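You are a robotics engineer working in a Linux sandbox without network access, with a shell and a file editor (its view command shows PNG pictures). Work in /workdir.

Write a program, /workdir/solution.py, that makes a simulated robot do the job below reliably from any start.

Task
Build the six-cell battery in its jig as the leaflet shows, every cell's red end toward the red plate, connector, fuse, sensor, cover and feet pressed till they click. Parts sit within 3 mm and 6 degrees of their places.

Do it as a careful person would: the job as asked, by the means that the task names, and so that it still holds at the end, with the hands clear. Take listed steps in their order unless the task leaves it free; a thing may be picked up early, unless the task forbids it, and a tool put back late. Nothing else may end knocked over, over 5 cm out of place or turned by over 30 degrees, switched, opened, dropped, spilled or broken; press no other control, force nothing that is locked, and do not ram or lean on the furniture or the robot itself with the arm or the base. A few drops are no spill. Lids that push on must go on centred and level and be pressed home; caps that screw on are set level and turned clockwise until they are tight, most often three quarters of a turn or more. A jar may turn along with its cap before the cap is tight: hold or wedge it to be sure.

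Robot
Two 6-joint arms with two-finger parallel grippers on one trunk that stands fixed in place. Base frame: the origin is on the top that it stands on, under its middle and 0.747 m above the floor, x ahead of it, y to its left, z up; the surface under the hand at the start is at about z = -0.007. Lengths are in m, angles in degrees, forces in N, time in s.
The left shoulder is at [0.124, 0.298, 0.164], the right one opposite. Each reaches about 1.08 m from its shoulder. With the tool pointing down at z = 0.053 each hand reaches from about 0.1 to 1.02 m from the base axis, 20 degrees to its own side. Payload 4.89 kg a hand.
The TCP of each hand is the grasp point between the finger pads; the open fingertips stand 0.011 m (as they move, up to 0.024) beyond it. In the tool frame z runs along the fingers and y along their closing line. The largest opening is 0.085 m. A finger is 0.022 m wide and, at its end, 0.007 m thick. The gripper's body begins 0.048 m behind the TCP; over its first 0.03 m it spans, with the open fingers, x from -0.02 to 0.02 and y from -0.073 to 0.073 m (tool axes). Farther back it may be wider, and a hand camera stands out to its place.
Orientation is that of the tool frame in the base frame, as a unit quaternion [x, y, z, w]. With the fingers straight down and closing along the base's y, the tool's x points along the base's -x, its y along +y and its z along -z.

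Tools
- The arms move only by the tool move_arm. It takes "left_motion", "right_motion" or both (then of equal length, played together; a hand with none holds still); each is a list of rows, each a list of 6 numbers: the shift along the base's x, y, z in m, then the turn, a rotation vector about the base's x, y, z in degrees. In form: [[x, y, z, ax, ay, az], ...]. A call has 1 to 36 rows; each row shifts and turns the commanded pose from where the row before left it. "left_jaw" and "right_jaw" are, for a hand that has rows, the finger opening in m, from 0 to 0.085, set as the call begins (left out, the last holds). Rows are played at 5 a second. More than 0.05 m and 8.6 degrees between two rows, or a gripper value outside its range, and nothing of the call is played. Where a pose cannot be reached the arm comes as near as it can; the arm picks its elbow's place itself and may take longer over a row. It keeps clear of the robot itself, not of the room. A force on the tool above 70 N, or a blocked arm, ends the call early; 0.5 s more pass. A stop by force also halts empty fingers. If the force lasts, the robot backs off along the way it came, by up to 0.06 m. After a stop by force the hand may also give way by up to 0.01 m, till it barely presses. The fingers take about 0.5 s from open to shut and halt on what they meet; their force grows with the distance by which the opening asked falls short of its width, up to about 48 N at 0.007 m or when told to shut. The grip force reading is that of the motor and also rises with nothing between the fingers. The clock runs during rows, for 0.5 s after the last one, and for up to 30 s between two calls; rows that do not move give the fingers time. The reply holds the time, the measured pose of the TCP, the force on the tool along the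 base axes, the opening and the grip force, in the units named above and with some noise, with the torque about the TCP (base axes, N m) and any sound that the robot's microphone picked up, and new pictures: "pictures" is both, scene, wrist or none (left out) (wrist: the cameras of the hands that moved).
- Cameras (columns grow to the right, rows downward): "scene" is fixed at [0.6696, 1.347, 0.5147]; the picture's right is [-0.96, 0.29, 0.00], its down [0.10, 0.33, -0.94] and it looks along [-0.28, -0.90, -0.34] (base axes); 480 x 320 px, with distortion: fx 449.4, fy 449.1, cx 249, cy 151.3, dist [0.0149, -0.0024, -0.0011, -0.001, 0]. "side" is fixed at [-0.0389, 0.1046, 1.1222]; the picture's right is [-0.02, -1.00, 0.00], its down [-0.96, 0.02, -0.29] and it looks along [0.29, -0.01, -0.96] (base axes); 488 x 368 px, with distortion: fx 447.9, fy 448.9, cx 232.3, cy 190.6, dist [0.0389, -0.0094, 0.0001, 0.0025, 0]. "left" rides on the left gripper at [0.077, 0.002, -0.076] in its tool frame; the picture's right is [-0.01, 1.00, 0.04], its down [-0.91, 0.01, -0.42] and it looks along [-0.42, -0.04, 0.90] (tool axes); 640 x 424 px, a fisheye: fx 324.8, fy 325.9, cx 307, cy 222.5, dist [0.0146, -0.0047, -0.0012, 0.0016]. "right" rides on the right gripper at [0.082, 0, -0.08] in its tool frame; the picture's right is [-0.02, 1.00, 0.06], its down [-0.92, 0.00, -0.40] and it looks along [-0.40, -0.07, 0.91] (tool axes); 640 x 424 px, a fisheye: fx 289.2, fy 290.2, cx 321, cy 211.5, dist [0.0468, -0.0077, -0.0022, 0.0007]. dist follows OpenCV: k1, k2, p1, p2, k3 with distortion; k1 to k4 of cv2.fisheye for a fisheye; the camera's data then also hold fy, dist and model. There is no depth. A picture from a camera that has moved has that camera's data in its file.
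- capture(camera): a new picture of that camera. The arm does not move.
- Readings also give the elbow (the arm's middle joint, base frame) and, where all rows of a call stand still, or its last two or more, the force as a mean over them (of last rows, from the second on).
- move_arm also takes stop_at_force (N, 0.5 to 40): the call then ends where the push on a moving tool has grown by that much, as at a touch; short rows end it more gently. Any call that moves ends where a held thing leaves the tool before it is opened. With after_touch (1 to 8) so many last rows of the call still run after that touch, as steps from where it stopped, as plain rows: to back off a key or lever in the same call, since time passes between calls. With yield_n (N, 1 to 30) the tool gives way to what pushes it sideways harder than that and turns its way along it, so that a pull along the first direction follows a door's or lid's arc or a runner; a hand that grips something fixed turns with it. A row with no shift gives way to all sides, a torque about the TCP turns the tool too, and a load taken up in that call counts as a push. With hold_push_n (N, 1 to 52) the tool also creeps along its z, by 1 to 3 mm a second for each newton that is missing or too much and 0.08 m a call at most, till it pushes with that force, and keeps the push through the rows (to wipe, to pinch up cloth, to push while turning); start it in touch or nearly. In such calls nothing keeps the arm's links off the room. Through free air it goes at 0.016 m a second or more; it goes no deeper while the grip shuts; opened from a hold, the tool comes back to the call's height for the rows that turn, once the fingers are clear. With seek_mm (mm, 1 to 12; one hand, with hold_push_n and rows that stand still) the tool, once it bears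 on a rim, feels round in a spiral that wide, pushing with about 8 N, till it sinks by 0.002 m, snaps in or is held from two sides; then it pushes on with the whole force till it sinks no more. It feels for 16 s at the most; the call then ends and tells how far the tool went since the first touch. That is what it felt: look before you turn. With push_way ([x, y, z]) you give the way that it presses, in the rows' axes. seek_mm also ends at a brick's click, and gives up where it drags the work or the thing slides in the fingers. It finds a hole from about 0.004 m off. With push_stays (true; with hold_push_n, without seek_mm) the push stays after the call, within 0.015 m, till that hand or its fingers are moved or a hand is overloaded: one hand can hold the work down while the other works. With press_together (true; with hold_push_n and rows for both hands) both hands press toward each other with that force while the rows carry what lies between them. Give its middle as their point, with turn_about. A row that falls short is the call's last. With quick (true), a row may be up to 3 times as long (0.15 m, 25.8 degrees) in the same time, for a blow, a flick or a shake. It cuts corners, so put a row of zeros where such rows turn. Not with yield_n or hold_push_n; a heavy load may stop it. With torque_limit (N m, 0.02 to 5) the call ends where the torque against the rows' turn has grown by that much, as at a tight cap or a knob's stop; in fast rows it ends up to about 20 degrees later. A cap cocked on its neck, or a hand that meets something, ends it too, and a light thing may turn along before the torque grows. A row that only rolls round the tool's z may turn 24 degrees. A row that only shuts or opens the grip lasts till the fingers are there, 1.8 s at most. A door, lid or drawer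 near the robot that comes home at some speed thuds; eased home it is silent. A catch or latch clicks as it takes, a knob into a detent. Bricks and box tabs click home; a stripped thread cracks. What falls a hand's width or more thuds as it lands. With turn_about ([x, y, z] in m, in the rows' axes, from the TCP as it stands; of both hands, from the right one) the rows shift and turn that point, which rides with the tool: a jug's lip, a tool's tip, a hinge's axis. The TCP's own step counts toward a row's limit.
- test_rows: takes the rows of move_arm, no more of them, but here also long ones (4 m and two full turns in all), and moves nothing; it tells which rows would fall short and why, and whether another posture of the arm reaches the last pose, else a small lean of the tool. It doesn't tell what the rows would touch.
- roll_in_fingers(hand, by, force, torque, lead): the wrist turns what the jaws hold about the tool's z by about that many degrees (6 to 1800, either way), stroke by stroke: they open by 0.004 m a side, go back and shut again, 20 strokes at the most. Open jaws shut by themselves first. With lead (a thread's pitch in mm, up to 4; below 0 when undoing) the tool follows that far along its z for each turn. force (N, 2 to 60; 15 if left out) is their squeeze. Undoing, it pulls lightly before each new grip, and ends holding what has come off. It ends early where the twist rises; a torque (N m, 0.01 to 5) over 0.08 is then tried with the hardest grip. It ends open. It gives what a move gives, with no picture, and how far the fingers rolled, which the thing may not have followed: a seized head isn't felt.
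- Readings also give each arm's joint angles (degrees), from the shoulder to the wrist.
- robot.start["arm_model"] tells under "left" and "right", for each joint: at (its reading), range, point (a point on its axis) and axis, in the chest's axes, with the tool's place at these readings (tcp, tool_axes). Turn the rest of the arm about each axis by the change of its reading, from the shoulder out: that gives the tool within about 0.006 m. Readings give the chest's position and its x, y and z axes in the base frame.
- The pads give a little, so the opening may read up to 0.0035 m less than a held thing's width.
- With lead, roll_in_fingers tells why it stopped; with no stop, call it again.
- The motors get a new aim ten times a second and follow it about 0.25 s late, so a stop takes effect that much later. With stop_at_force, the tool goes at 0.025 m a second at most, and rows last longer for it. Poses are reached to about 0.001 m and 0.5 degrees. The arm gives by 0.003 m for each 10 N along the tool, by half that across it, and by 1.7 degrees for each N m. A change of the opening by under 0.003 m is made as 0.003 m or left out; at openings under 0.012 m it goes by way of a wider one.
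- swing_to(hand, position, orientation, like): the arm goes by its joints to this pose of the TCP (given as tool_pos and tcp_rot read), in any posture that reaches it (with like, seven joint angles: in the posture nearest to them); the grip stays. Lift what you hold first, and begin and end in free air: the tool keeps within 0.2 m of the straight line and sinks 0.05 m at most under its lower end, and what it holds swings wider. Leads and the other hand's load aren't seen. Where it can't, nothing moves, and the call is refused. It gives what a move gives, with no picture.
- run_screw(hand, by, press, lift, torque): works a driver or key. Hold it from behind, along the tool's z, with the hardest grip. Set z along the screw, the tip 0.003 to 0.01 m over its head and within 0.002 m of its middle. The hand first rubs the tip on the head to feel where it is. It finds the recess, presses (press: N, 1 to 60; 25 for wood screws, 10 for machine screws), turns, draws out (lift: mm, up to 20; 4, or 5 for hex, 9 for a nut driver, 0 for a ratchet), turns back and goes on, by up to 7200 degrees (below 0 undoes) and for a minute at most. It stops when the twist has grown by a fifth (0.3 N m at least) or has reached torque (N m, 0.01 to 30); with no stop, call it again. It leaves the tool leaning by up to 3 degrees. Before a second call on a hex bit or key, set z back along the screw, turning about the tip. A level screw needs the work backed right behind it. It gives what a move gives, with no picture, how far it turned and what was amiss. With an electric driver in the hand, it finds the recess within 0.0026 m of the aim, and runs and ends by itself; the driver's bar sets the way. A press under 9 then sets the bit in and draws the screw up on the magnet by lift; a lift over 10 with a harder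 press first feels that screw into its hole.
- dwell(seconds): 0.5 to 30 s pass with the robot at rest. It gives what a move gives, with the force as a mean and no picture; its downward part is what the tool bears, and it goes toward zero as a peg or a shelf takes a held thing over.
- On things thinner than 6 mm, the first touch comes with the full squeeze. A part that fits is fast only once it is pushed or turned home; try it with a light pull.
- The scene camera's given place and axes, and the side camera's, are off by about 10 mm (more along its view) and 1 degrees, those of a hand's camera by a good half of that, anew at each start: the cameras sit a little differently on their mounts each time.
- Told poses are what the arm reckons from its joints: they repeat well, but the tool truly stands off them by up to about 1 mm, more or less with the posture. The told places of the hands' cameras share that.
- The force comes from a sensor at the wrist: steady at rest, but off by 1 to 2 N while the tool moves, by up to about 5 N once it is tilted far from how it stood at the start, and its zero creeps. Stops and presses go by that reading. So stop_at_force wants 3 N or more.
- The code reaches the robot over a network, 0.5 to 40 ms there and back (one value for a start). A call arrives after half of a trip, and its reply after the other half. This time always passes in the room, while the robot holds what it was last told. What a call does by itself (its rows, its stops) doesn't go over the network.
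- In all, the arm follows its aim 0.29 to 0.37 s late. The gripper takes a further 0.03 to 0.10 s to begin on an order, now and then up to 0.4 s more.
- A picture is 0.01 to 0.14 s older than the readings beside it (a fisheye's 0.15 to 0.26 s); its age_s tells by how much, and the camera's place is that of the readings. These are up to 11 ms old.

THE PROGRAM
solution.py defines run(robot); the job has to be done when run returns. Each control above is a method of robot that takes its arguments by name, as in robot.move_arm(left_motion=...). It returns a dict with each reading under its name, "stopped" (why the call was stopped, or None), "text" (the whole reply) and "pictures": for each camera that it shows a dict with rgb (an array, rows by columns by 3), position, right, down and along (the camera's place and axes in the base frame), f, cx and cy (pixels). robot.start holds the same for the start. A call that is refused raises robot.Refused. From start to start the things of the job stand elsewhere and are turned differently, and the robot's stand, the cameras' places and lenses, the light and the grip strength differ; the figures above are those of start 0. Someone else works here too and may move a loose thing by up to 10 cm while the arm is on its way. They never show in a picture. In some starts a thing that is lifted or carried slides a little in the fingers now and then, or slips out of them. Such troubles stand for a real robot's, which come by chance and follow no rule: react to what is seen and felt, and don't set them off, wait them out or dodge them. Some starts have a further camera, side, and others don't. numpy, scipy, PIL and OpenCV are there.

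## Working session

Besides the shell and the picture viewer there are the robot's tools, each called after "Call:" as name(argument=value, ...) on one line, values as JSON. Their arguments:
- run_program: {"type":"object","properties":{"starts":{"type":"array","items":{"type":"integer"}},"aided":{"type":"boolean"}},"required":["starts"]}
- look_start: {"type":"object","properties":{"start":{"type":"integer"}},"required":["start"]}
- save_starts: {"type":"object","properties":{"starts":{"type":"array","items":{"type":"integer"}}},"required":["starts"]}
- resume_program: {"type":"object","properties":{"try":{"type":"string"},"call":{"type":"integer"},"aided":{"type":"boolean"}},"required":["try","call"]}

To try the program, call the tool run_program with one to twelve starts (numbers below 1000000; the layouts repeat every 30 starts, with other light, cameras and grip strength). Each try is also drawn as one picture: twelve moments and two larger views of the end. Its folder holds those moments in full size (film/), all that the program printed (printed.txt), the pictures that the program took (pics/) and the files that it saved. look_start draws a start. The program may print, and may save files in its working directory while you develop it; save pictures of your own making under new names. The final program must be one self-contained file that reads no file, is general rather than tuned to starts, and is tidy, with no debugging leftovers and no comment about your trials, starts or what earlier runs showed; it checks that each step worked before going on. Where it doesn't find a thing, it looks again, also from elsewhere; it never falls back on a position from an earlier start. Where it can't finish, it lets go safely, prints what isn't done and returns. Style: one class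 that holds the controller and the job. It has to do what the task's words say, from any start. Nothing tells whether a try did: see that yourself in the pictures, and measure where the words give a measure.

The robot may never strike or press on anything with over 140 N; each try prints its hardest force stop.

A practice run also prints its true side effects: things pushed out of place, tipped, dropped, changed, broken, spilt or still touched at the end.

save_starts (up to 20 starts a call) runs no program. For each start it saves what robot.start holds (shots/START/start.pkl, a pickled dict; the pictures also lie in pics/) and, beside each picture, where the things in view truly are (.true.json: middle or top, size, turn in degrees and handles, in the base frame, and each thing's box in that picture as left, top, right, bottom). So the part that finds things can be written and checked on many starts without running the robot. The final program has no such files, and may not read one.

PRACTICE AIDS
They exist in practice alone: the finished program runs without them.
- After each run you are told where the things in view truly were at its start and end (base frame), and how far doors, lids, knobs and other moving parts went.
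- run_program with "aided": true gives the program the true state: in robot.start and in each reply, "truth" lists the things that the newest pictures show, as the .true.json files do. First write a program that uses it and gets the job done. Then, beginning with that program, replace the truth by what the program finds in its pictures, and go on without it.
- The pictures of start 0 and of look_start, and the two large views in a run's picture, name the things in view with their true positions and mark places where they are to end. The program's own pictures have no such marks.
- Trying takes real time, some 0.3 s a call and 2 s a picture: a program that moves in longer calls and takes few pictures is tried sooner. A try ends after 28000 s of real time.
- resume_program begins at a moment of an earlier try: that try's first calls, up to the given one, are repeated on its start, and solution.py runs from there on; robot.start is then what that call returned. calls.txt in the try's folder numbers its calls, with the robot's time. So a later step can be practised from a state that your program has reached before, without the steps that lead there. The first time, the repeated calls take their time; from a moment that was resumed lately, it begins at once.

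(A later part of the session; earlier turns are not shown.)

```bash
cd /workdir && cat src/g_find.py
```

```text
    # ------------------------------------------------------------ finding parts

    def settled(self, model, frames):
        """The poses, raised or lowered till the model touches the bare bench; the very rim of a step doesn't count."""
        points = placed(frames, np.vstack([model.corners, model.points]))
        return shifted(frames, (under(self.footing, points) - points[..., 2]).max(-1)[..., None] * EZ)

    def cut_outs(self, kind, spot, views, skip=None):
        """Up to three near views of a spot from different sides, marked for a kind of part."""
        points = np.vstack([spot + CORNERS * kind.model.half.max() * [0.6, 0.6, 0], [spot] * 4])
        rays = np.array([view.camera[:3, 3] - spot for view in views])
        worth = np.array([sample(view.clear, project(view, points)).mean() ** 3 for view in views]) * rays[:, 2] / dot(rays, rays) ** 1.5
        others = [(part.kind.model, part.frame) for part in self.parts
                  if part is not skip and part.seat is None and np.linalg.norm(part.frame[:3, 3] - spot) < 0.3]
        chosen = []
        while not chosen or len(chosen) < 3 and worth.max() > 0:
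            chosen.append(marked(altered(views[worth.argmax()], rim=self.rim), kind.model, spot, others))
            worth *= np.minimum(np.linalg.norm(unit(rays) - unit(rays[worth.argmax()]), axis=1), 0.7)
        return chosen

    def search(self, kind, spot, views):
        """For each way in which a kind of part can rest, its likeliest rough poses near a spot."""
        model, size = kind.model, kind.model.half.max()
        slope = min(50 * np.ptp(under(self.ground, spot + lattice((-size, size), (-size, size), 0, size / 6))) / size, 50) * (size < 0.06)

        def frames(values, rest):
            axes = turn(values[:, 2:3] * EZ) @ turn(values[:, 3:] @ [EX, EY]) @ rest
            return self.settled(model, pose(spot + values[:, :2] @ [EX, EY], axes))

        found = []
        for rest in kind.rests:
            half, stride = np.abs(rest) @ model.half, 0.002 + size / 12
            values = self.chance.uniform(-1, 1, (int((100 + 6000 * size) * (1 + slope / 30)), 5)) * np.r_[0.8 * half[:2], 180, slope, slope]
            values[:int(100 + 6000 * size), 3:] = 0
            values[:, :2] = (turn(values[:, 2:3] * EZ)[:, :2, :2] @ values[:, :2, None])[..., 0]
            noise = np.r_[stride, stride, 75 * stride / size, np.minimum(0.14 / half[1::-1], 5) + slope / 8]
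            for step in np.geomspace(1, 0.0004 / stride, int(6 + 110 * size)):
                trials = frames(values, rest)
                merit, share = pose_scores(model, trials, views)
                if step < 0.7 and share.max() < 0:
                    break
                merit -= np.abs(merit).max() * 0.015 * trials[:, 2, 3] / MM
                best = values[np.argsort(-merit)[:int(4 + 12 * step)]]
                change = self.chance.normal(0, step * noise, (80, 5)) * (self.chance.random((80, 5)) < 0.7)
                change[::5, 2] += 180
                values = np.vstack([best, self.chance.choice(best, 80) + change])
            found += [frames(values[:1], rest)[0] @ pose(axes=flip) for flip in kind.flips if (rest @ flip - rest)[2, 2] > -0.7]
        return found

    def levelled(self, kind, frame):
        """The nearest pose in which a part rests without leaning."""
        ups = np.array([(rest @ flip @ twin)[2] for rest in kind.rests for flip in kind.flips for twin in kind.twins])
        up = frame[:3, :3] @ ups[np.argmax(ups @ frame[2, :3])]
        return self.settled(kind.model, nudged(frame, np.r_[0, 0, 0, unit(np.cross(up, EZ)) * np.degrees(np.arccos(min(up[2], 1)))]))

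    def identify(self, kind, guesses, views, hops=0):
        """The part at the best of some poses once they are fitted; hops are further guesses made round the best."""
        model, found = kind.model, []
        jumps = np.r_[np.minimum(1 + 0.1 * model.half / MM, 7), np.minimum(0.15 / model.half[[1, 0, 0]], 8)]
        for guess in list(guesses) + [None] * hops:
            if guess is None:
                guess = found[0].frame @ nudged(pose(), self.chance.normal(0, jumps) * (self.chance.random(6) < (0.8, 0.4, 0.4, 0.4, 0.3, 0.3)))
            free = self.refine(model, guess, views)
            level = self.refine(model, self.levelled(kind, free[0]), views, SLIDING)
            flat = np.ptp(under(self.ground, placed(level[0], model.points))) < MM
            fits = [(*level, 1), (*free, 0.5 if flat else 0.75)]
            if not flat:
                fits.append((*self.refine(model, self.settled(model, free[0]), views, SLIDING), 0.92))
            for (frame, support, odds), evidence, share in zip(fits, *pose_scores(model, np.array([fit[0] for fit in fits]), views)):
                found.append(Record(kind=kind, frame=frame, evidence=evidence * support ** 1.5 * odds, trust=share + support - 0.4, seat=None, presses=0))
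            found.sort(key=lambda part: -part.evidence)
        return found[0]

    def refine(self, model, frame, views, spread=(3, 3, 1.5, 4, 4, 5), windows=(5, 3, 2)):
        """The pose with the model's edges drawn onto those of the views, and how well they agree."""
        blockers = [(part.kind.model, part.frame) for part in self.fitted() if box_gap(frame[:3, 3], part.frame, part.kind.model.half) < 0.02]
        step, support = fit_edges(lambda values: [(view, view.camera, model, nudged(frame, values), blockers) for view in views],
                                  spread, windows)
        return nudged(frame, step), support.mean()

    def sightings(self, kind, views, count):
        """Searches the spots where the views show a kind's colour; the likeliest come first."""
        def hint(view):
            like = np.maximum(likeness(kind.colour, view.shades), likeness(kind.colour, view.shades, SIDE_LIGHT))
            return like * np.maximum(view.odd, 0.7 * dot(view.grain, view.grain) * view.sure * view.bench)

        chart, spots = self.top_view(views, hint, self.level + 0.01)
        taken = np.full(MAP_SHAPE, -1, np.float32)
        for part in self.parts:
            if part.seat is None:
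                stamp(taken, part.kind.model, part.frame)
        chart[widened(taken[::2, ::2], 4) > -1] = 0
        size = kind.model.half.max()
        chart = cv2.GaussianBlur(chart, (0, 0), min(size / (5 * MM), 5))
        peaks = np.flatnonzero((chart == widened(chart, int(6 + 150 * size))) & (chart > 0.06 * chart.max() + 0.005))
        peaks = peaks[np.argsort(-chart.flat[peaks])[:count]]
        for spot in spots.reshape(-1, 3)[peaks]:
            near = self.cut_outs(kind, spot, views)
            part = self.identify(kind, self.search(kind, spot, near), near)
            part.trust -= 0.15 * sum(name == kind.name and np.linalg.norm(part.frame[:3, 3] - place) < 0.015 for name, place in self.dismissed)
            part.trust -= 0.3 * any(overlap(part, other, 0.05, 0) for other in self.parts if other.seat is None)
            yield part

    def missing(self, name):
        return max(len(self.kinds[name].seats) - sum(part.kind.name == name for part in self.parts), 0)

    def take_stock(self, views, faintest=0.27):
        """Adds the missing parts that the views show; where kinds compete for a spot the better fit wins."""
        for names, least in ((("cover", "shell"), 0.3), (("cell",), 0.4), (("plus plate", "fuse", "sensor"), 0.45),
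                             (self.kinds, 0.5), (self.kinds, faintest)):
            found = [part for name in names if self.missing(name)
                     for part in self.sightings(self.kinds[name], views, self.missing(name) + (16 if least == faintest else 6))
                     if part.trust > min(least, 0.27)]
            rivals = []
            for part in sorted(found, key=lambda part: -part.evidence):
                group = next((group for group in rivals if overlap(part, group[0])), None)
                if group:
                    group.append(part)
                else:
                    rivals.append([part])
            wanted = [name for name in names for _ in range(self.missing(name))]
            picks = [[next((part for part in group if part.kind.name == name), None) for group in rivals] for name in wanted]
            merits = np.array([[part.trust * max(part.evidence, 1) / max(group[0].evidence, 1) if part else 0
                                for part, group in zip(row, rivals)] for row in picks], ndmin=2)
            self.parts += [picks[row][column] for row, column in zip(*linear_sum_assignment(-merits)) if merits[row, column] > least]

    def look_round(self, spot):
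        """Adds the missing parts that two wide views of a spot show."""
        first = self.look(spot, None, 12, 0.29)
        second = self.look(spot, heading(spot - first.camera[:3, 3]) + 70, 22, 0.29)
        self.take_stock([self.read(first), self.read(second)], 0.4)

    def find_again(self, part, spot):
        """Forgets where a part was, and looks for it round a spot."""
        self.parts = [other for other in self.parts if other is not part]
        self.look_round(spot)

    def check_jig(self):
        """Looks for parts that have come to lie on the jig; each is taken for the nearest one of its kind."""
        known, self.parts = self.parts, self.fitted()
        try:
            self.look_round(self.jig[:3, 3])
            strays = self.in_the_way()
        finally:
            self.parts = known
        for stray in strays:
            alike = [part for part in self.parts if part.kind is stray.kind and part.seat is None]
            alike.sort(key=lambda part: np.linalg.norm((part.frame - stray.frame)[:3, 3]))
            if alike and (overlap(stray, alike[0]) or not self.missing(stray.kind.name)):
                self.parts = [part for part in self.parts if part is not alike[0]]
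        self.parts, self.jig_checked = self.parts + strays, True

    def fetch(self, name):
        """The likeliest and nearest loose part of a kind; if none is known, the bench is searched anew, then the trays and the jig."""
        for search in (lambda: self.survey(self.chance.uniform(-3, 15)), self.comb, None):
            loose = [part for part in self.parts if part.kind.name == name and part.seat is None]
            if loose:
                return min(loose, key=lambda part: np.linalg.norm(part.frame[:3, 3] - BASE[self.hand]) - 3 * min(part.trust, 0.5))
            if search:
                self.take_stock([self.read(view) for view in search()], 0.15)
        raise RuntimeError(f"no {name} was found")

    def comb(self):
        """Close, slanting views of the trays and the jig, on which some parts hardly show."""
        views = []
        for spot in placed(self.jig, COMBED):
            with contextlib.suppress(RuntimeError):
                views.append(self.look(spot, self.chance.uniform(0, 360), 32, 0.2))
        return views

    def recognise(self, kind, part, views):
        """What close views show of a kind of part at the place of a known one."""
        spot = part.frame[:3, 3]
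        views = self.cut_outs(kind, spot, views, part)
        seats = [shifted(self.seat_pose(kind, seat), proud * EZ) for seat in self.free_seats(kind) for proud in (0, 0.004, 0.008)]
        guesses = [frame for frame in [part.frame] + seats if np.linalg.norm(frame[:3, 3] - spot) < 0.03]
        found = self.identify(kind, self.search(kind, spot, views) + guesses, views, 14)
        if kind.sign:
            found.frame = self.right_way_round(kind, found.frame, views)
        if kind.axis is not None:
            rolled = found.frame @ pose(axes=turn(np.outer(range(0, 360, 2), kind.axis)))
            found.frame = rolled[np.argmax(rolled[:, 2, 2] - rolled[:, 2, 0])]
        return found

    def examine(self, part):
        """Pins a loose part down, what it is and which way round it lies, from close views on both its long sides and on an end."""
        kind, spot = part.kind, part.frame[:3, 3]
        side = heading(part.frame[:3, 0 if abs(part.frame[2, 0]) < 0.7 else 2]) + 90 + self.chance.uniform(-15, 15)
        side += 180 * (abs(wrapped(side - heading(self.aim[self.hand][:3, 0]))) > 90)
        end = 90 * np.sign(wrapped(heading(BASE[self.hand] - spot) - side))
        views = [self.read(self.look(spot, side + way, slant, 0.145 + 0.4 * kind.model.half[0])) for way, slant in ((0, 38), (end, 20), (180, 38))]
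        found = self.recognise(kind, part, views)
        if kind.name in LOOK_ALIKES and found.trust < 0.7:
            rivals = [self.recognise(self.kinds[name], part, views) for name in LOOK_ALIKES if name != kind.name and self.free_seats(self.kinds[name])]
            found = max([rival for rival in rivals if rival.trust > 0.35 and rival.evidence > 1.3 * found.evidence] or [found], key=lambda each: each.evidence)
        if found.kind is not kind or found.trust < (0.19 if part.presses or self.seat_under(found) is None else 0.05):
            self.parts += [found] * (found.kind is not kind and not any(overlap(found, other) for other in self.parts if other.kind is found.kind))
            self.find_again(part, spot)
            self.dismissed.append((kind.name, spot))
            raise RuntimeError(f"the {kind.name} wasn't where it had been seen")
        part.frame, part.trust = found.frame, found.trust

    def right_way_round(self, kind, frame, views):
        """Of the poses with the same outline, the one that puts a part's print where the views show it."""
        def clearness(flip):
            marks = [lettering(kind.sign, flip @ pose(axes=twin), view) for twin in kind.twins for view in views]
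            return max([mark for mark in marks if mark is not None] + [0.9] * int(flip[2, 2] < -0.7), default=1 + 0.05 * flip[2, 2])

        best = max(frame @ pose(axes=np.array(kind.flips)), key=clearness)
        return self.identify(kind, [best], views).frame

    def confirm(self, part, view):
        """Corrects a part's pose from the hand that is about to take it."""
        kind, spot = part.kind, part.frame[:3, 3]
        views = self.cut_outs(kind, spot, [view], part)
        frame, support = self.refine(kind.model, part.frame, views, SLIDING, (6, 4, 3, 2))
        if support + pose_scores(kind.model, frame[None], views)[1][0] < 0.42:
            self.find_again(part, spot)
            raise RuntimeError(f"the {kind.name} has moved")
        part.frame = frame
```

```bash
cd /workdir && cat src/e_robot.py
```

```text
# ---------------------------------------------------------------- the controller and the job

SURVEY = ((-84, 0.3), (-62, 0.36), (-36, 0.36), (-10, 0.36), (16, 0.36), (42, 0.36), (68, 0.36))
COMBED = np.array([(x, y, 0) for x in (-0.38, -0.25, -0.07, 0.07, 0.25, 0.38) for y in ((-0.03, 0.1) if abs(x) > 0.1 else (0, 0))])
SLIDING = (3, 3, 0.01, 0.01, 0.01, 4)
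TRAVEL_HEIGHT, STEEPEST = 0.042, -0.44
TOUCH_FORCE, ENTRY_FORCE, LIGHT_PUSH, HARDEST_PUSH = 4.5, 8, 12, 58
PECKS = np.array([(0, 0), (1.4, 0), (-1.4, 0), (0, 1.2), (0, -1.2), (2.8, 0), (-2.8, 0), (1.5, 1.3), (-1.5, -1.3), (1.5, -1.3), (-1.5, 1.3)])
SQUEEZE, RELEASE, DRAG = 0.008, 0.004, 0.035


class BatteryBuilder:
    """Drives both arms and builds the battery; a step that fails raises RuntimeError and is tried anew."""

    def __init__(self, robot):
        self.robot, self.reply = robot, robot.start
        self.chance = np.random.default_rng(0)
        self.mount = {hand: pose() for hand in SIDE}
        self.offset = {hand: np.zeros(3) for hand in SIDE}
        self.aim = {hand: self.tool(hand) for hand in SIDE}
        self.balance, self.rays, self.lens = {}, {}, {}
        self.level, self.scale, self.jig_checked = 0.0, 1.0, False
        self.parts, self.failed, self.dismissed = [], [], []
        self.boxes = [(pose((0.5, -1.12, 0)), np.array([2, 0.5, 2]))]
        self.readings, self.refused = {hand: 1 for hand in SIDE}, {hand: [] for hand in SIDE}
        self.hand, self.load, self.clicked, self.idle = "right", None, False, np.zeros(3)

    # ------------------------------------------------------------ moving

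    def tool(self, hand):
        return pose(self.reply[hand + "_tool_pos"] + self.offset[hand], Rotation.from_quat(self.reply[hand + "_tcp_rot"]).as_matrix())

    def opening(self, hand):
        return self.reply[hand + "_opening"]

    def force(self):
        return np.array(self.reply[self.hand + "_contact_force"])

    def holds(self, plan):
        """Whether the fingers stand as far apart as the part that they are to hold is wide."""
        return max(plan.width - 0.004, 0.4 * plan.width) < self.opening(plan.hand) < plan.width + 0.003

    def passable(self, hand, targets):
        """Asks the robot whether a hand can go through poses, and notes where it can't."""
        poses = rows_through(self.aim[hand], targets)[1]
        poses = poses[np.linspace(0, len(poses) - 1, min(len(poses), 37)).round().astype(int)]
        rows = [(step_between(first, second) * ROW_UNITS).tolist() for first, second in zip(poses, poses[1:])]
        text = self.robot.test_rows(**{hand + "_motion": rows})["text"] if rows else ""
        short = re.search(hand + r" hand would fall short\D*(\d+)", text)
        if short:
            self.refused[hand].append((poses[int(short[1])], self.aim[OTHER[hand]], "other arm" in text))
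        return not short

    def move(self, hand, targets=(), jaw=None, rest=0, pictures="none", **options):
        """Moves a hand straight through poses; tells whether a touch that was asked for, or a click, ended the move."""
        if not self.passable(hand, targets):
            raise RuntimeError(f"the {hand} arm can't go that way")
        rows, poses = rows_through(self.aim[hand], targets)
        rows += [[0.0] * 6] * rest
        if jaw is not None:
            options[hand + "_jaw"] = float(np.clip(jaw, 0, WIDEST))
        for first in range(-36 * ((len(rows) + 35) // 36), 0, 36):
            motion = {hand + "_motion": rows[first:first + 36 or None]}
            self.reply = self.robot.move_arm(**motion, **options, pictures=pictures if first == -36 else "none")
            click = any(sound in str(self.reply.get("heard")) for sound in ("click", "snap"))
            self.clicked |= click
            if self.reply["stopped"] or "out of reach" in self.reply["text"]:
                self.aim[hand], self.readings[hand] = self.tool(hand), 0
                if (click or "stop_at_force" in options) and self.reply["stopped"] and (not self.load or self.holds(self.load)):
                    return True
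                raise RuntimeError(f"the {hand} arm stopped short: {self.reply['stopped']}")
        self.aim[hand] = poses[-1]
        return False

    def room(self, hand, tools, other, opening=WIDEST, load=None, low=False):
        """For each tool pose, the room left to the robot, the bench and what stands on it; low poses may near the bench."""
        links, bulk = arm_state(hand, tools, opening)[1][:, 3:], LINK_BULK[3:]
        gaps = [robot_clearance(hand, tools, other, opening) - 0.004]
        if self.refused[hand]:
            own, others, crowded = map(np.array, zip(*self.refused[hand]))
            apart = np.maximum(posture_gap(hand, tools, own), 0.5 * crowded * posture_gap(OTHER[hand], other, others))
            gaps.append((apart.min(1) - 3) * MM)
        if load:
            half = load.part.kind.model.half
            cargo = placed(np.reshape(tools, (-1, 4, 4)) @ load.held, CORNERS * half).reshape(-1, 2, 4, 3).swapaxes(1, 2)
            links, bulk = np.hstack([links, cargo]), np.r_[bulk, [0] * 4]
            bodies = np.hstack([POST, arm_state(hand, self.aim[hand])[1][:, :1], arm_state(OTHER[hand], other)[1]])
            gaps.append(link_gaps(cargo, bulk[-4:], bodies, np.r_[POST_BULK, LINK_BULK[0], LINK_BULK]).min((1, 2)))
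        points = np.linspace(links[:, :, 0], links[:, :, 1], 7)
        gaps += [(box_gap(points, *box) - np.maximum(bulk, 0.008)).min((0, 2)) for box in self.boxes]
        heights = points[..., 2] - bulk - self.level
        gaps.append(heights[..., :4].min((0, 2)) - 0.03 if low else heights.min((0, 2)) - TRAVEL_HEIGHT)
        return np.min(gaps, 0)

    def best_room(self, hand, tools, **details):
        """The room at each tool pose once the other arm has made way."""
        room = np.full(len(tools), -1.0)
        for park in self.parks(OTHER[hand]):
            tight = room < 0.01
            if tight.any():
                room[tight] = np.maximum(room[tight], self.room(hand, tools[tight], park, **details))
        return room

    def parks(self, hand):
        """The raised poses in which an arm can wait."""
        parks = tool_poses(hand, PARK_JOINTS)
        return parks[self.room(hand, parks, tool_poses(OTHER[hand], PARK_JOINTS)[1]) > 0.01]

    def route(self, hand, goal, other, **details):
        """A free path for one arm while the other stands at a pose, or None."""
        start = self.aim[hand]
        least = min(0, self.room(hand, start, other, **details)[0] - MM)
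        apart = min(ARMS_APART, *arm_gap(hand, [start, goal], other)) - 0.004
        top = max(start[2, 3], goal[2, 3])

        def free(tools):
            return self.room(hand, tools, other, **details).min() >= least and arm_gap(hand, tools, other).min() > apart

        for attempt in range(110):
            if attempt < 5:
                stops = [shifted(end, (top - end[2, 3] + 0.008 * (attempt - 1) ** 2) * EZ) for end in (start, goal) if attempt]
            else:
                ends = arm_state(hand, [start, goal])[0]
                lure = ends[::-1] if attempt % 3 == 0 else EASY_JOINTS + ends * [1, 0, 0, 0, 0, 1]
                lure = lure + self.chance.normal(0, min(attempt / 2, 20), (2, 6))
                stops = tool_poses(hand, ends + self.chance.uniform(0, 1, (2, 6)) * (lure - ends))
                stops[:, 2, 3] = np.minimum(stops[:, 2, 3], top + (0.0006 if details.get("load") else 0.004) * attempt)
            stops = [start, *stops, goal]
            if free(stops):
                path = np.concatenate([arc(hand, a, b) for a, b in zip(stops, stops[1:]) if b is goal or not np.allclose(a, b)])
                if free(path) and free(between(np.concatenate([[start], path]))):
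                    return path
        return None

    def clear_way(self, hand, goal, opening):
        """A path to a pose, once the other arm has been parked out of its way; or None."""
        other, busy = OTHER[hand], self.load and self.load.hand != hand
        details = {"opening": opening, "load": None if busy else self.load}
        parks = [] if busy else list(self.parks(other))
        parks.insert(0 if hand == self.hand else len(parks), self.aim[other])
        parks.sort(key=lambda park: -min(ARMS_APART, *arm_gap(hand, [goal, shifted(goal, -0.05 * EZ)], park)))
        for park, _ in itertools.product(parks, range(2)):
            stays = posture_gap(other, park, self.aim[other]) < 0.5
            if self.room(hand, goal, park, **details)[0] < 0:
                continue
            away = [] if stays else self.route(other, park, self.aim[hand])
            path = None if away is None else self.route(hand, goal, park, **details)
            if path is not None and self.passable(other, away):
                self.move(other, away)
                if self.passable(hand, path):
                    return path
        return None

    def go(self, hand, goal, jaw=None, **options):
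        """Takes a hand through free air to a pose; if it is in the other arm's way, it first draws back."""
        opening = self.opening(hand) if jaw is None else jaw
        path = self.clear_way(hand, goal, opening)
        if path is None and self.best_room(hand, goal[None], opening=opening)[0] > 0:
            low = tool_poses(hand, EASY_JOINTS + arm_state(hand, goal)[0] * [0.2, 0, 0, 0, 0, 1])[0]
            low[2, 3] = self.level + 0.12
            back = self.clear_way(hand, low if self.load else self.parks(hand)[0], opening)
            if back is not None:
                self.move(hand, back)
                path = self.clear_way(hand, goal, opening)
        if path is None:
            raise RuntimeError(f"there is no free way for the {hand} arm")
        self.hand = hand
        self.move(hand, path, jaw, **options)

    def lower(self, goal, before=0.004, beyond=0.0, force=TOUCH_FORCE):
        """Feels down to a pose, slowly at the end; returns how far above it the hand touched, or None."""
        hand, self.idle = self.hand, self.force()
        heights = np.r_[np.arange(min(before, (self.aim[hand] - goal)[2, 3]), -beyond, -1.2 * MM), -beyond]
        if not self.move(hand, shifted(goal, heights[:, None] * EZ), stop_at_force=force, rest=2):
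            return None
        touch = (self.tool(hand) - goal)[2, 3]
        self.aim[hand], self.readings[hand] = shifted(goal, touch * EZ), 1
        return touch

    def bear_down(self, goal, limit, floor):
        """From a touch, pushes straight down over a pose till a click, a force or a height above it; returns the height reached."""
        hand = self.hand
        for count in range(30):
            miss, force = step_between(self.tool(hand), goal), self.force() - self.idle
            if self.clicked or force[2] > limit or -miss[2] * MM < floor:
                break
            rocking = (-1) ** count * (force[2] > 45) * goal[:3, 1]
            step = np.r_[np.clip(0.6 * miss[:2] + 0.1 * force[:2], -0.8, 0.8), -2.4 if force[2] < 20 else -1.6, 0.6 * miss[3:] + rocking]
            self.move(hand, nudged(self.aim[hand], np.outer((1 / 3, 2 / 3, 1), step)))
        self.move(hand, [self.tool(hand)])
        return -miss[2] * MM

    def rise(self, height, **options):
        self.move(self.hand, [shifted(self.aim[self.hand], height * EZ)], **options)

    def hovering(self, tools, hanging=0.0):
        """The poses raised, and drawn back if they lean, till fingers and what hangs that far below them can travel."""
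        lowest = tools[..., 2, 3] + 0.024 * tools[..., 2, 2] - 0.011 * np.abs(tools[..., 2, 0]) - 0.045 * np.abs(tools[..., 2, 1])
        rise = np.maximum(self.level + TRAVEL_HEIGHT + 0.01 + hanging - lowest, 0.025)
        return shifted(tools, rise[..., None] * EZ - tools[..., :3, 2] * (0.04, 0.04, 0))

    # ------------------------------------------------------------ looking

    def picture(self, goal=None, hand=None, jaw=None):
        """A view from a hand, at a pose that it first goes to or where it stands."""
        hand = hand or self.hand
        if goal is None:
            self.move(hand, rest=2, pictures="wrist")
        else:
            self.go(hand, goal, jaw, rest=2, pictures="wrist")
        self.readings[hand] = min(self.readings[hand] + 1, 6)
        self.aim[hand] = nudged(self.aim[hand], step_between(self.aim[hand], self.tool(hand)) / self.readings[hand])
        shot = self.reply["pictures"][hand]
        axes = Rotation.from_matrix(np.stack([shot["right"], shot["down"], shot["along"]], 1)).as_matrix()
        told = pose(shot["position"] + self.offset[hand], axes)
        view = Record(hand=hand, told=told, image=np.uint8(shot["rgb"]), focal=np.array([shot["f"], shot["fy"]]),
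                      centre=np.array([shot["cx"], shot["cy"]]), distortion=shot["dist"], opening=self.opening(hand),
                      tool=told @ inverse(self.lens[hand]) if hand in self.lens else self.tool(hand), other=self.tool(OTHER[hand]))
        return frame_view(view, self.mount[hand])

    def look(self, spot, side=None, slant=28, distance=0.17, hands=tuple(SIDE)):
        """A view of a spot, from about that slant and distance and, where it can be, from that side."""
        options = []
        for hand, farther in itertools.product(hands, (0, 0.04, 0.1)):
            axes = np.array([turn(EZ, way) @ turn(EY, lean) @ turn(EX, roll) @ DOWN
                             for way in range(0, 360, 20) for lean in (-20, -8, 0, 12, 24) for roll in (-18, 0, 18)])
            tools = pose(spot - axes @ placed(self.lens[hand], (distance + farther) * unit(np.array([0, -0.12, 1]))), axes)
            eyes = (tools @ self.lens[hand])[:, :3, 3]
            rays, (joints, links) = unit(eyes - spot), arm_state(hand, tools)
            screens = np.hstack([links[:, :3], np.broadcast_to(POST, links[:, :3].shape)])
            gap = (segment_gap(eyes[:, None], spot + 0.02 * rays[:, None], screens[:, :, 0], screens[:, :, 1]) - np.r_[LINK_BULK[:3], POST_BULK]).min(1)
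            cost = (np.abs(joints - arm_state(hand, self.aim[hand])[0]).max(1) / 150 + 1.2 * (hand != self.hand) + 25 * farther
                    + np.abs(np.degrees(np.arccos(rays[:, 2])) - slant) / 12 + np.abs(tools[:, 2, 1]) + 200 * np.maximum(0.02 - gap, 0))
            if side is not None:
                cost += np.abs(wrapped(heading(rays) - side)) / 25
            free = self.best_room(hand, tools) > 0.006
            options += zip(cost[free], itertools.repeat(hand), tools[free])
        for _, hand, goal in sorted(options, key=lambda option: option[0])[:40:8]:
            with contextlib.suppress(RuntimeError):
                return self.picture(goal, hand, WIDEST)
        raise RuntimeError("no hand can look there")

    def sweep(self, hand, stops, shift):
        """Views from an arm that swings round its base."""
        views = []
        for pan, reach in stops:
            way = SIDE[hand] * (pan + shift)
            for nearer in (0, 0.04, 0.08):
                place = BASE[hand] * [1, 1, 0] + turn(EZ, way) @ EX * (reach - nearer) + 0.26 * EZ
                with contextlib.suppress(RuntimeError):
                    views.append(self.picture(pose(place, turn(EZ, way + SIDE[hand] * 90) @ turn(EY, 15) @ DOWN), hand, WIDEST))
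                    break
        return views

    def survey(self, shift, stops=SURVEY):
        """Views of the whole bench, from a sweep of each arm."""
        first = min(SIDE, key=lambda hand: SIDE[hand] * self.aim[hand][1, 3])
        return self.sweep(first, stops, shift) + self.sweep(OTHER[first], stops, shift)
```

```bash
cd /workdir && cat src/f_bench.py src/h_plan.py
```

```text
    # ------------------------------------------------------------ the bench

    def learn_camera(self, views):
        """Notes one camera's place on its hand, its rays, and its colour cast as the fingers show it."""
        hand, (rows, columns) = views[0].hand, views[0].clear.shape
        lenses = np.array([inverse(view.tool) @ view.told for view in views])
        self.lens[hand] = pose(lenses[:, :3, 3].mean(0), Rotation.from_matrix(lenses[:, :3, :3]).mean().as_matrix())
        self.rays[hand] = sight_lines(views[0], np.dstack(np.meshgrid(range(columns), range(rows)))).astype(np.float32)
        knuckle = lattice(10, (48, 62), (-45, -32), 1.5) * MM
        greys = [np.median(sample(cv2.blur(np.float32(view.image), (3, 3)), project(view, placed(view.tool, knuckle * [1, side, 1]))), 0)
                 for view in views for side in (1, -1)]
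        self.balance[hand] = np.float32(np.median([(grey[1] + 1) / (grey + 1) for grey in greys], 0) * [1, 1, 0.96])

    def top_view(self, views, feature, height):
        """The mean of a per-pixel feature over the bench, with one cell to two millimetres."""
        spots = MAP_CORNER + 2 * MM * np.dstack(np.meshgrid(range(MAP_SHAPE[1] // 2), range(MAP_SHAPE[0] // 2)))
        spots = np.dstack([spots, np.full(spots.shape[:2], height)])
        total, weights = np.zeros((2,) + spots.shape[:2], np.float32)
        for view in views:
            x, y = np.maximum((view.camera[:2, 3] - MAP_CORNER - 0.4) / (2 * MM), 0).astype(int)
            near = np.s_[y:y + 400, x:x + 400]
            pixels = project(view, spots[near])
            weight = unit(spots[near] - view.camera[:3, 3])[..., 2] ** 8 * sample(view.clear, pixels)
            total[near] += weight * sample(np.float32(feature(view)), pixels)
            weights[near] += weight
        return total / (weights + 1e-3), spots

    @staticmethod
    def find_slab(chart, spots, allowed, half, headings):
        """The pose of the rectangle that stands out most from its surroundings in a top view."""
        reach = np.arange(-int(half[0] * 0.7), int(half[0] * 0.7) + 1)
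        offsets = 2.0 * np.dstack(np.meshgrid(reach, reach))
        found = []
        for way in headings:
            spans = np.abs(offsets @ turn(EZ, way)[:2, :2])
            template = np.float32(2.0 * (spans < half).all(-1) - (spans < half + 18).all(-1))
            match = np.where(allowed, cv2.filter2D(chart, -1, template), -np.inf)
            found.append((match.max(), pose(spots.reshape(-1, 3)[match.argmax()], turn(EZ, way))))
        return max(found, key=lambda each: each[0])[1]

    def green_only(self, view):
        """The view with nothing in it but the outline of the green table top."""
        green = np.clip(greenness(cv2.blur(view.image * self.balance[view.hand], (3, 3))), 0.01, 0.09)
        return altered(view, image=np.uint8(2800 * green[..., None]))

    def spot_jig(self, views):
        def ruddy(view):
            red, green, blue = cv2.split(view.image * self.balance[view.hand])
            return 2.0 * ((red > 1.13 * green) & (red > 1.2 * blue)) - 1

        chart, spots = self.top_view(views, ruddy, 0.005)
        allowed = (np.abs(spots[..., 0] - 0.33) < 0.2) & (np.abs(spots[..., 1]) < 0.45)
        return self.find_slab(chart, spots, allowed, JIG_HALF, range(-126, -53, 3))

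    def calibrate(self, views, guess):
        """Finds both camera mounts, the kit's scale, and where each arm reckons the jig to be."""
        jig, pads = jig_model(), pad_model()
        slab = build_model([("orange", block(*JIG_HALF, (-9, 0)))], piece=7)
        slab.smooth[:] = True
        hands = {hand: [view for view in views if view.hand == hand] for hand in SIDE}
        fingers = [altered(own[0], image=np.mean([view.image for view in own], 0), clear=own[0].lit, told=self.lens[hand])
                   for hand, own in hands.items()]
        near = [view for view in views if np.linalg.norm((view.told - guess)[:2, 3]) < 0.3
                and len(edges_in_sight(view, view.camera, jig, guess)[0]) > 80]

        def unpack(values):
            steps = dict(zip(SIDE, values[:24].reshape(2, 12)))
            return ({hand: nudged(pose(), step[:6]) for hand, step in steps.items()},
                    {hand: nudged(guess, step[6:]) for hand, step in steps.items()}, 1 + values[24] / 100)

        def scene(shown, model, close_ups):
            def entries(values):
                mounts, frames, scale = unpack(values)
                return ([(view, view.told @ mounts[view.hand], model, scaled(frames[view.hand], scale), ()) for view in shown]
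                        + [(view, view.told @ mounts[view.hand], pads, pose(), ()) for view in close_ups])
            return entries

        spread = [7, 7, 7, 1, 1, 1, 10, 10, 10, 0.2, 0.2, 3] * 2 + [8]
        values, _ = fit_edges(scene([self.green_only(view) for view in near], slab, []), spread, (28, 20, 12, 6))
        values, _ = fit_edges(scene(near, jig, []), spread, (4, 3), values)
        values, support = fit_edges(scene(near, jig, fingers * 10), spread, (5, 4, 3, 2, 2), values)
        if min(np.median(support[:len(near)]), *support[-2:]) < 0.35:
            return False
        self.mount, frames, self.scale = unpack(values)
        middle = np.mean(list(frames.values()), 0)
        self.jig = pose(middle[:3, 3], turn(EZ, heading(middle[:3, 0])))
        self.level = self.jig[2, 3] - JIG_HEIGHT
        for hand in SIDE:
            self.offset[hand] = (self.jig - frames[hand])[:3, 3]
            self.aim[hand] = shifted(self.aim[hand], self.offset[hand])
            for view in hands[hand]:
                view.told, view.tool = shifted(np.array([view.told, view.tool]), self.offset[hand])
                frame_view(view, self.mount[hand])
        return True

    def map_bench(self, views):
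        """Finds the table, the trays and the leaflet round the jig, and maps their heights and colours."""
        bench = shifted(self.jig, -JIG_HEIGHT * EZ)
        outlines = [self.green_only(view) for view in views]
        chart, spots = self.top_view(outlines, lambda view: 1 - 2.0 * (view.image[..., 0] > 140), self.level)
        local = placed(inverse(bench), spots)

        def fitted(model, guess, shown, spread, windows):
            def frame(values):
                return scaled(nudged(guess, np.r_[values[:2], 0, 0, 0, values[2]]), 1 + values[3] / 100)
            shown = [view for view in shown if np.linalg.norm((view.camera - guess)[:2, 3]) < 0.38]
            return frame(fit_edges(lambda values: [(view, view.camera, model, frame(values), ()) for view in shown], spread, windows)[0])

        behind = (np.abs(local[..., 0]) < 0.25) & (np.abs(local[..., 1] - 0.29) < 0.08)
        stand = self.find_slab(chart, spots, behind, np.array([204, 85]), heading(bench[:3, 0]) + np.arange(-12, 13, 3))
        leaflet = leaflet_model()
        stand = fitted(leaflet, stand @ pose(-0.085 * EY), outlines, (10, 10, 2, 4), (16, 10, 5, 3))
        fixtures = [(JIG, jig_model(), scaled(shifted(bench, JIG_HEIGHT * EZ), self.scale)), (0, leaflet, scaled(stand, 1.02))]
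        for hand, size in (("left", 1.0), ("right", self.scale)):
            tray, guess = tray_model(hand), scaled(bench @ pose((-0.315 * SIDE[hand], 0.035, TRAY_HEIGHT)), size)
            fixtures.append((TRAY, tray, fitted(tray, guess, views, (3, 3, 0.1, 0.1), (6, 4, 2))))
        table = build_model([("green", block(640, (-380, 425), (-30, 0)))], piece=100)
        plinth = build_model([("black", block(103, 94, (-12, 0)))], piece=100)
        self.ground = np.full(MAP_SHAPE, self.level, np.float32)
        self.paint, self.fussy = np.zeros((2,) + MAP_SHAPE, np.uint8)
        self.surface = self.ground - MM
        for paint, model, frame in [(TABLE, table, bench)] + fixtures + [(PLINTH, plinth, pose(BASE[hand] * [1, 1, 0])) for hand in SIDE]:
            before = self.surface.copy()
            stamp(self.surface, model, frame if paint != PLINTH else shifted(frame, max(0, self.level + MM / 4) * EZ))
            self.paint[self.surface > before] = paint
            if paint != PLINTH:
                stamp(self.ground, model, frame)
        for centre, radius in ((BASE["left"], 86), (BASE["right"], 86), (np.zeros(3), 60)):
            cv2.circle(self.paint, ((centre[:2] - MAP_CORNER) / MM).round().astype(int), radius, 0, -1)
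        details = [placed(fixtures[0][2], outline(*JIG_LABEL, 0) * MM), placed(bench, outline((595, 630), (370, 405), 0) * MM)]
        details += [placed(frame, (outline((-5, 5), (-5, 5), 0) + corner * (model.half / MM - 7.3)) * MM)
                    for paint, model, frame in fixtures if paint for corner in CORNERS[1::2]]
        for rim in details:
            cv2.fillConvexPoly(self.fussy, ((rim[:, :2] - MAP_CORNER) / MM).round().astype(np.int32), 1)
        self.boxes = leaflet_boxes(stand) + surroundings(bench)
        self.kinds, self.jig_shape = part_kinds(self.scale), jig_model(self.scale)
        self.bare = self.ground
        self.map_battery()

    def map_battery(self):
        """Brings the height maps up to date with the parts that are fitted."""
        built = np.full(MAP_SHAPE, -1, np.float32)
        for part in self.fitted():
            stamp(built, part.kind.model, part.frame)
        self.ground, self.rim = np.maximum(self.bare, built), widened(built, 2) - MM
        self.footing = -widened(-self.ground, 1)

    def read(self, view):
        """Prepares a view for finding parts, by tracing its rays down to the bare bench."""
        rays, eye = self.rays[view.hand] @ np.float32(view.camera[:3, :3].T), view.camera[:3, 3]
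        slope = rays[..., :2] / np.minimum(rays[..., 2:], -0.2)

        def met(chart, height):
            return cv2.remap(chart, np.float32((eye[:2] - MAP_CORNER) / MM) + slope * np.float32((height - eye[2]) / MM), None, cv2.INTER_NEAREST)

        heights = np.full(view.clear.shape, self.level, np.float32)
        for height in self.level + MM * np.r_[1.5:15:2, 20:280:12]:
            if height < eye[2]:
                heights[met(self.surface, height) > height] = height
        paint = met(self.paint, heights[..., None])
        steps = cv2.morphologyEx(heights + paint, cv2.MORPH_GRADIENT, np.ones((2, 2))) > MM
        weigh_pixels(view, self.balance[view.hand], paint, widened(met(self.fussy, heights[..., None]) | steps, 2) > 0)
        for part in self.parts:
            if part.seat is not None:
                discount(view, part.kind.model, part.frame)
        return view

    def get_bearings(self):
        """Surveys the bench, calibrates on the jig, and maps the bench and the parts on it."""
        views = []
        for attempt in range(3):
            views += self.survey(9 * attempt, SURVEY[:5])
            for hand in SIDE:
                self.learn_camera([view for view in views if view.hand == hand])
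            guess = self.spot_jig(views)
            self.boxes = [(guess @ pose((0, 0.39, 0)), np.array([0.32, 0.2, 0.31]))] + surroundings(guess)
            for hand in (self.hand, OTHER[self.hand]):
                views += self.sweep(hand, SURVEY[5:], 9 * attempt)
                for side, slant, distance in ((180, 24, 0.2), (180, 3, 0.17), (90, 14, 0.19), (-90, 14, 0.19), (-30, 28, 0.2)):
                    with contextlib.suppress(RuntimeError):
                        views.append(self.look(guess[:3, 3], SIDE[hand] * side + 25 * attempt, slant, distance, [hand]))
            if self.calibrate(views, guess):
                self.map_bench(views)
                self.take_stock([self.read(view) for view in views])
                return
        raise RuntimeError("the jig wasn't found")

    # ------------------------------------------------------------ planning

    def relief(self, skip=None):
        """The heights of the bench and of all parts but one."""
        relief = self.ground.copy()
        for part in self.parts:
            if part is not skip:
                stamp(relief, part.kind.model, part.frame)
        return relief

    def fitted(self, name=None):
        return [part for part in self.parts if name in (part.kind.name, None) and part.seat is not None]

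    def free_seats(self, kind):
        return sorted(set(range(len(kind.seats))) - {part.seat for part in self.fitted(kind.name)})

    def seat_pose(self, kind, seat):
        shell = self.fitted("shell")
        return (shell[0].frame if shell else shifted(self.jig, kind.model.half[2] * EZ)) @ kind.seats[seat]

    def seat_under(self, part):
        """The free seat in whose mouth a loose part already stands the right way round, or None."""
        for seat, twin in itertools.product(self.free_seats(part.kind), part.kind.twins):
            miss = step_between(self.seat_pose(part.kind, seat) @ pose(axes=twin), part.frame)
            if (np.abs(miss) < (2.5, 2.5, 9, 10, 10, 23 if part.kind.name == "foot" else 6)).all():
                return seat
        return None

    def free_spots(self, part, relief):
        """Some places on the bare table, with room round them, that both arms reach with ease."""
        space = cv2.distanceTransform(np.uint8((relief < self.level + MM) & (self.paint == TABLE)), cv2.DIST_L2, 3) * MM
        spots = placed(self.jig, lattice((-0.45, 0.45), (-0.26, 0.3), -JIG_HEIGHT, 0.01))
        reaches = np.array([np.linalg.norm((spots - BASE[hand])[:, :2], axis=1) for hand in SIDE])
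        spare = under(space, spots) - part.kind.model.half[0]
        merit = (np.minimum(spare, 0.05) - 0.4 * np.abs(reaches - reaches.clip(0.36, 0.7)).sum(0)
                 - 0.6 * np.maximum(0.2 - np.linalg.norm(spots[:, :2], axis=1), 0) - (spare < 0.008))
        chosen = []
        while len(chosen) < 5:
            chosen.append(spots[merit.argmax()])
            merit[np.linalg.norm(spots - chosen[-1], axis=1) < 0.07] -= 0.5
        return chosen

    def picks(self, kind, frame, reliefs):
        """The ways to take a part at a pose, as (hand, indices of grasps, their merits, opening)."""
        grasps = kind.grasps
        tools = frame @ grasps.frames
        for width, slack in itertools.product(np.unique(grasps.widths), (0.012, 0.006)):
            opening = min(width + slack, WIDEST)
            index = np.flatnonzero((grasps.widths == width) & (opening > width + 0.0015) & (tools[:, 2, 2] < STEEPEST) & (np.abs(tools[:, 2, 1]) < 0.5))
            near, wide = (headroom(relief, tools[index], gripper_points(width, opening)) for relief in reliefs)
            merits = (grasps.merits[index] - 1.2 * tools[index, 2, 2] + 60 * np.minimum(near, 0.0025)
                      + 60 * np.clip(wide, -0.004, 0) + 40 * slack)
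            index, merits = index[near > 0.6 * MM], merits[near > 0.6 * MM]
            if len(index):
                keys = np.c_[grasps.groups[index], (tools[index, :3, 3] / 0.005).round()]
                _, some, spread = np.unique(keys, return_index=True, return_inverse=True, axis=0)
                for hand in SIDE:
                    ease = self.ease(hand, tools[index[some]], opening)[spread.ravel()]
                    tried = [np.abs((tools[index] - tool) * (1, 1, 1, 10)).max((1, 2)) < 0.2 for who, tool in self.failed if who == hand]
                    able = (ease > -1) & (sum(tried) < 2)
                    yield hand, index[able], (merits + ease - 0.15 * len(tried) - 0.4 * sum(tried))[able], opening

    def ease(self, hand, tools, opening):
        """How much low tool poses suit an arm; -1 where it can't get there and away again."""
        room = np.minimum(self.best_room(hand, tools, opening=opening, low=True), self.best_room(hand, self.hovering(tools, 0.015), opening=opening))
        reach = np.linalg.norm(tools[:, :3, 3] - BASE[hand], axis=1)
        return np.where(room > 0.002, 25 * np.minimum(room, 0.01) - 0.3 * reach - np.maximum(reach - 0.8, 0) + 0.03 * (hand == self.hand), -1)

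    def transfers(self, part, picks, goals, relief, seat):
        """The ways to bring a part to any of some goals, best first."""
        kind, found = part.kind, []
        longest_drop = 0.3 * MM if seat is None else 0.012 if kind.name == "cell" else 0.003
        twins = pose(axes=np.array(kind.twins if seat is not None or len(kind.twins) < 3 else [np.eye(3)]))
        for hand, index, merits, opening in picks:
            if not len(index):
                continue
            width, options = kind.grasps.widths[index[0]], []
            points = gripper_points(width, width + RELEASE)
            for rank, (goal, twin) in enumerate(itertools.product(goals, twins)):
                tools = goal @ twin @ kind.grasps.frames[index]
                able = np.flatnonzero(tools[:, 2, 2] < (STEEPEST if seat is None else -0.9 if kind.model.half[0] < 0.1 else -0.68))
                drops = np.maximum(MM - headroom(relief, tools[able], points), 0)
                total = merits[able] - 70 * drops - (1 if seat is None else 6) * (1 + tools[able, 2, 2]) - 0.3 * rank / len(goals) / len(twins)
                order = np.argsort(-total)
                order = order[drops[order] < longest_drop]
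                for best in order[np.unique(kind.grasps.groups[index[able[order]]], return_index=True)[1]]:
                    options.append(Record(part=part, hand=hand, grasp=kind.grasps.frames[index[able[best]]], width=width, opening=opening,
                                          goal=goal @ twin, twin=twin, seat=seat, merit=total[best], taker=None))
            options = sorted(options, key=lambda option: -option.merit)[:400]
            if options:
                ease = self.ease(hand, np.array([option.goal @ option.grasp for option in options]), width + RELEASE)
                found += [altered(option, merit=option.merit + each) for option, each in zip(options, ease) if each > -1]
        return sorted(found, key=lambda option: -option.merit)

    def plan(self, part, frame, stages=(0, 1, 2, 3)):
        """The next move for a part, or None: to its seat (0), else onto a free spot, upright (1), lying (2) or just as it is (3)."""
        kind, relief = part.kind, self.relief(part)
        reliefs = widened(relief, 2), widened(relief, 5)
        picks = list(self.picks(kind, frame, reliefs))
        for stage in stages:
            if stage == 0 and kind.name == "board" and frame[2, 2] < 0.5:
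                options = self.hand_overs(part, frame, relief)
            elif stage == 0:
                seat = self.seat_under(altered(part, frame=frame)) or self.free_seats(kind)[0]
                options = self.transfers(part, picks, [self.seat_pose(kind, seat)], widened(relief, 1), seat)
            else:
                rest = kind.rests[min(stage, len(kind.rests)) - 1] if stage < 3 else self.levelled(kind, frame)[:3, :3]
                goals = [pose(spot, turn(EZ, way) @ rest) for spot in self.free_spots(part, relief) for way in range(0, 360, 30)]
                options = self.transfers(part, picks, self.settled(kind.model, np.array(goals)), reliefs[1], None)
            for option in options[:60:6]:
                if stage != 2 or self.plan(part, option.goal, (1, 0)):
                    return option
        return None

    def hand_overs(self, part, frame, relief):
        """At most one way to take the lying board by its long edges, near an end, and pass it to the other hand."""
        kind, (length, _, height) = part.kind, part.kind.model.half
        levelling = pose(axes=turn(EX, np.degrees(np.arctan2(frame[2, 2], frame[2, 1]))))
        ends, shares, leans, depths = np.array(list(itertools.product((1, -1), (0.75, 0.55, 0.95), (0, 20, 40), np.arange(1.7, 5, 0.2) * MM))).T
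        axes = turn(np.outer(-ends * leans, EZ)) @ turn(EX, 90) @ turn(np.outer(90 - 90 * ends, EZ))
        corners = np.outer(ends * shares * length, EX) - np.outer(depths - np.sin(np.radians(leans)) * PAD_WIDTH / 2, EY)
        edges = Record(frames=pose(corners - tip_reach(2 * height) * axes[:, :, 2], axes), widths=np.full(len(ends), 2 * height),
                       merits=400 * depths - leans / 30 - np.abs(shares - 0.75), groups=ends + leans)
        gives = [(merit, hand, edges.frames[each], opening)
                 for hand, index, merits, opening in self.picks(altered(kind, grasps=edges), frame @ levelling, (widened(relief, 2), widened(relief, 5)))
                 for each, merit in zip(index, merits)]
        meetings = np.array([pose(spot + 0.085 * EZ, turn(EZ, way) @ turn(EX, roll))
                             for spot in self.free_spots(part, relief) for way in range(0, 360, 15) for roll in (35, 45, 55)])
        for _, hand, grasp, opening in sorted(gives, key=lambda give: -give[0])[:60:4]:
            frames, away = kind.grasps.frames, -np.sign(grasp[0, 3])
            index = np.flatnonzero((frames[:, 2, 2] < -0.99) & (frames[:, 0, 0] * away > 0.9) & ((frames[:, 0, 3] - grasp[0, 3]) * away > 0.046))
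            takes = self.transfers(part, [(OTHER[hand], index, kind.grasps.merits[index], 0.022)], [self.seat_pose(kind, 0)], widened(relief, 1), 0)
            if takes:
                tools = {hand: meetings @ grasp, OTHER[hand]: meetings @ takes[0].grasp}
                room = np.min([self.room(each, tools[each] @ pose(back * EZ), tools[OTHER[each]], 0.03) for each in SIDE for back in (-0.03, -0.08)], 0)
                strain = sum(np.abs(arm_state(each, tools[each])[0][:, 2:] - (100, 110, 90, 0)) @ (1, 0.5, 1, 0.3) for each in SIDE)
                if room.max() > 0.008:
                    meeting = meetings[np.argmin(strain + 1000 * (room < 0.008))]
                    return [Record(part=part, hand=hand, grasp=levelling @ grasp, width=2 * height, opening=opening, seat=0,
                                   goal=meeting @ inverse(levelling), taker=altered(takes[0], grip=meeting @ takes[0].grasp))]
        return []
```

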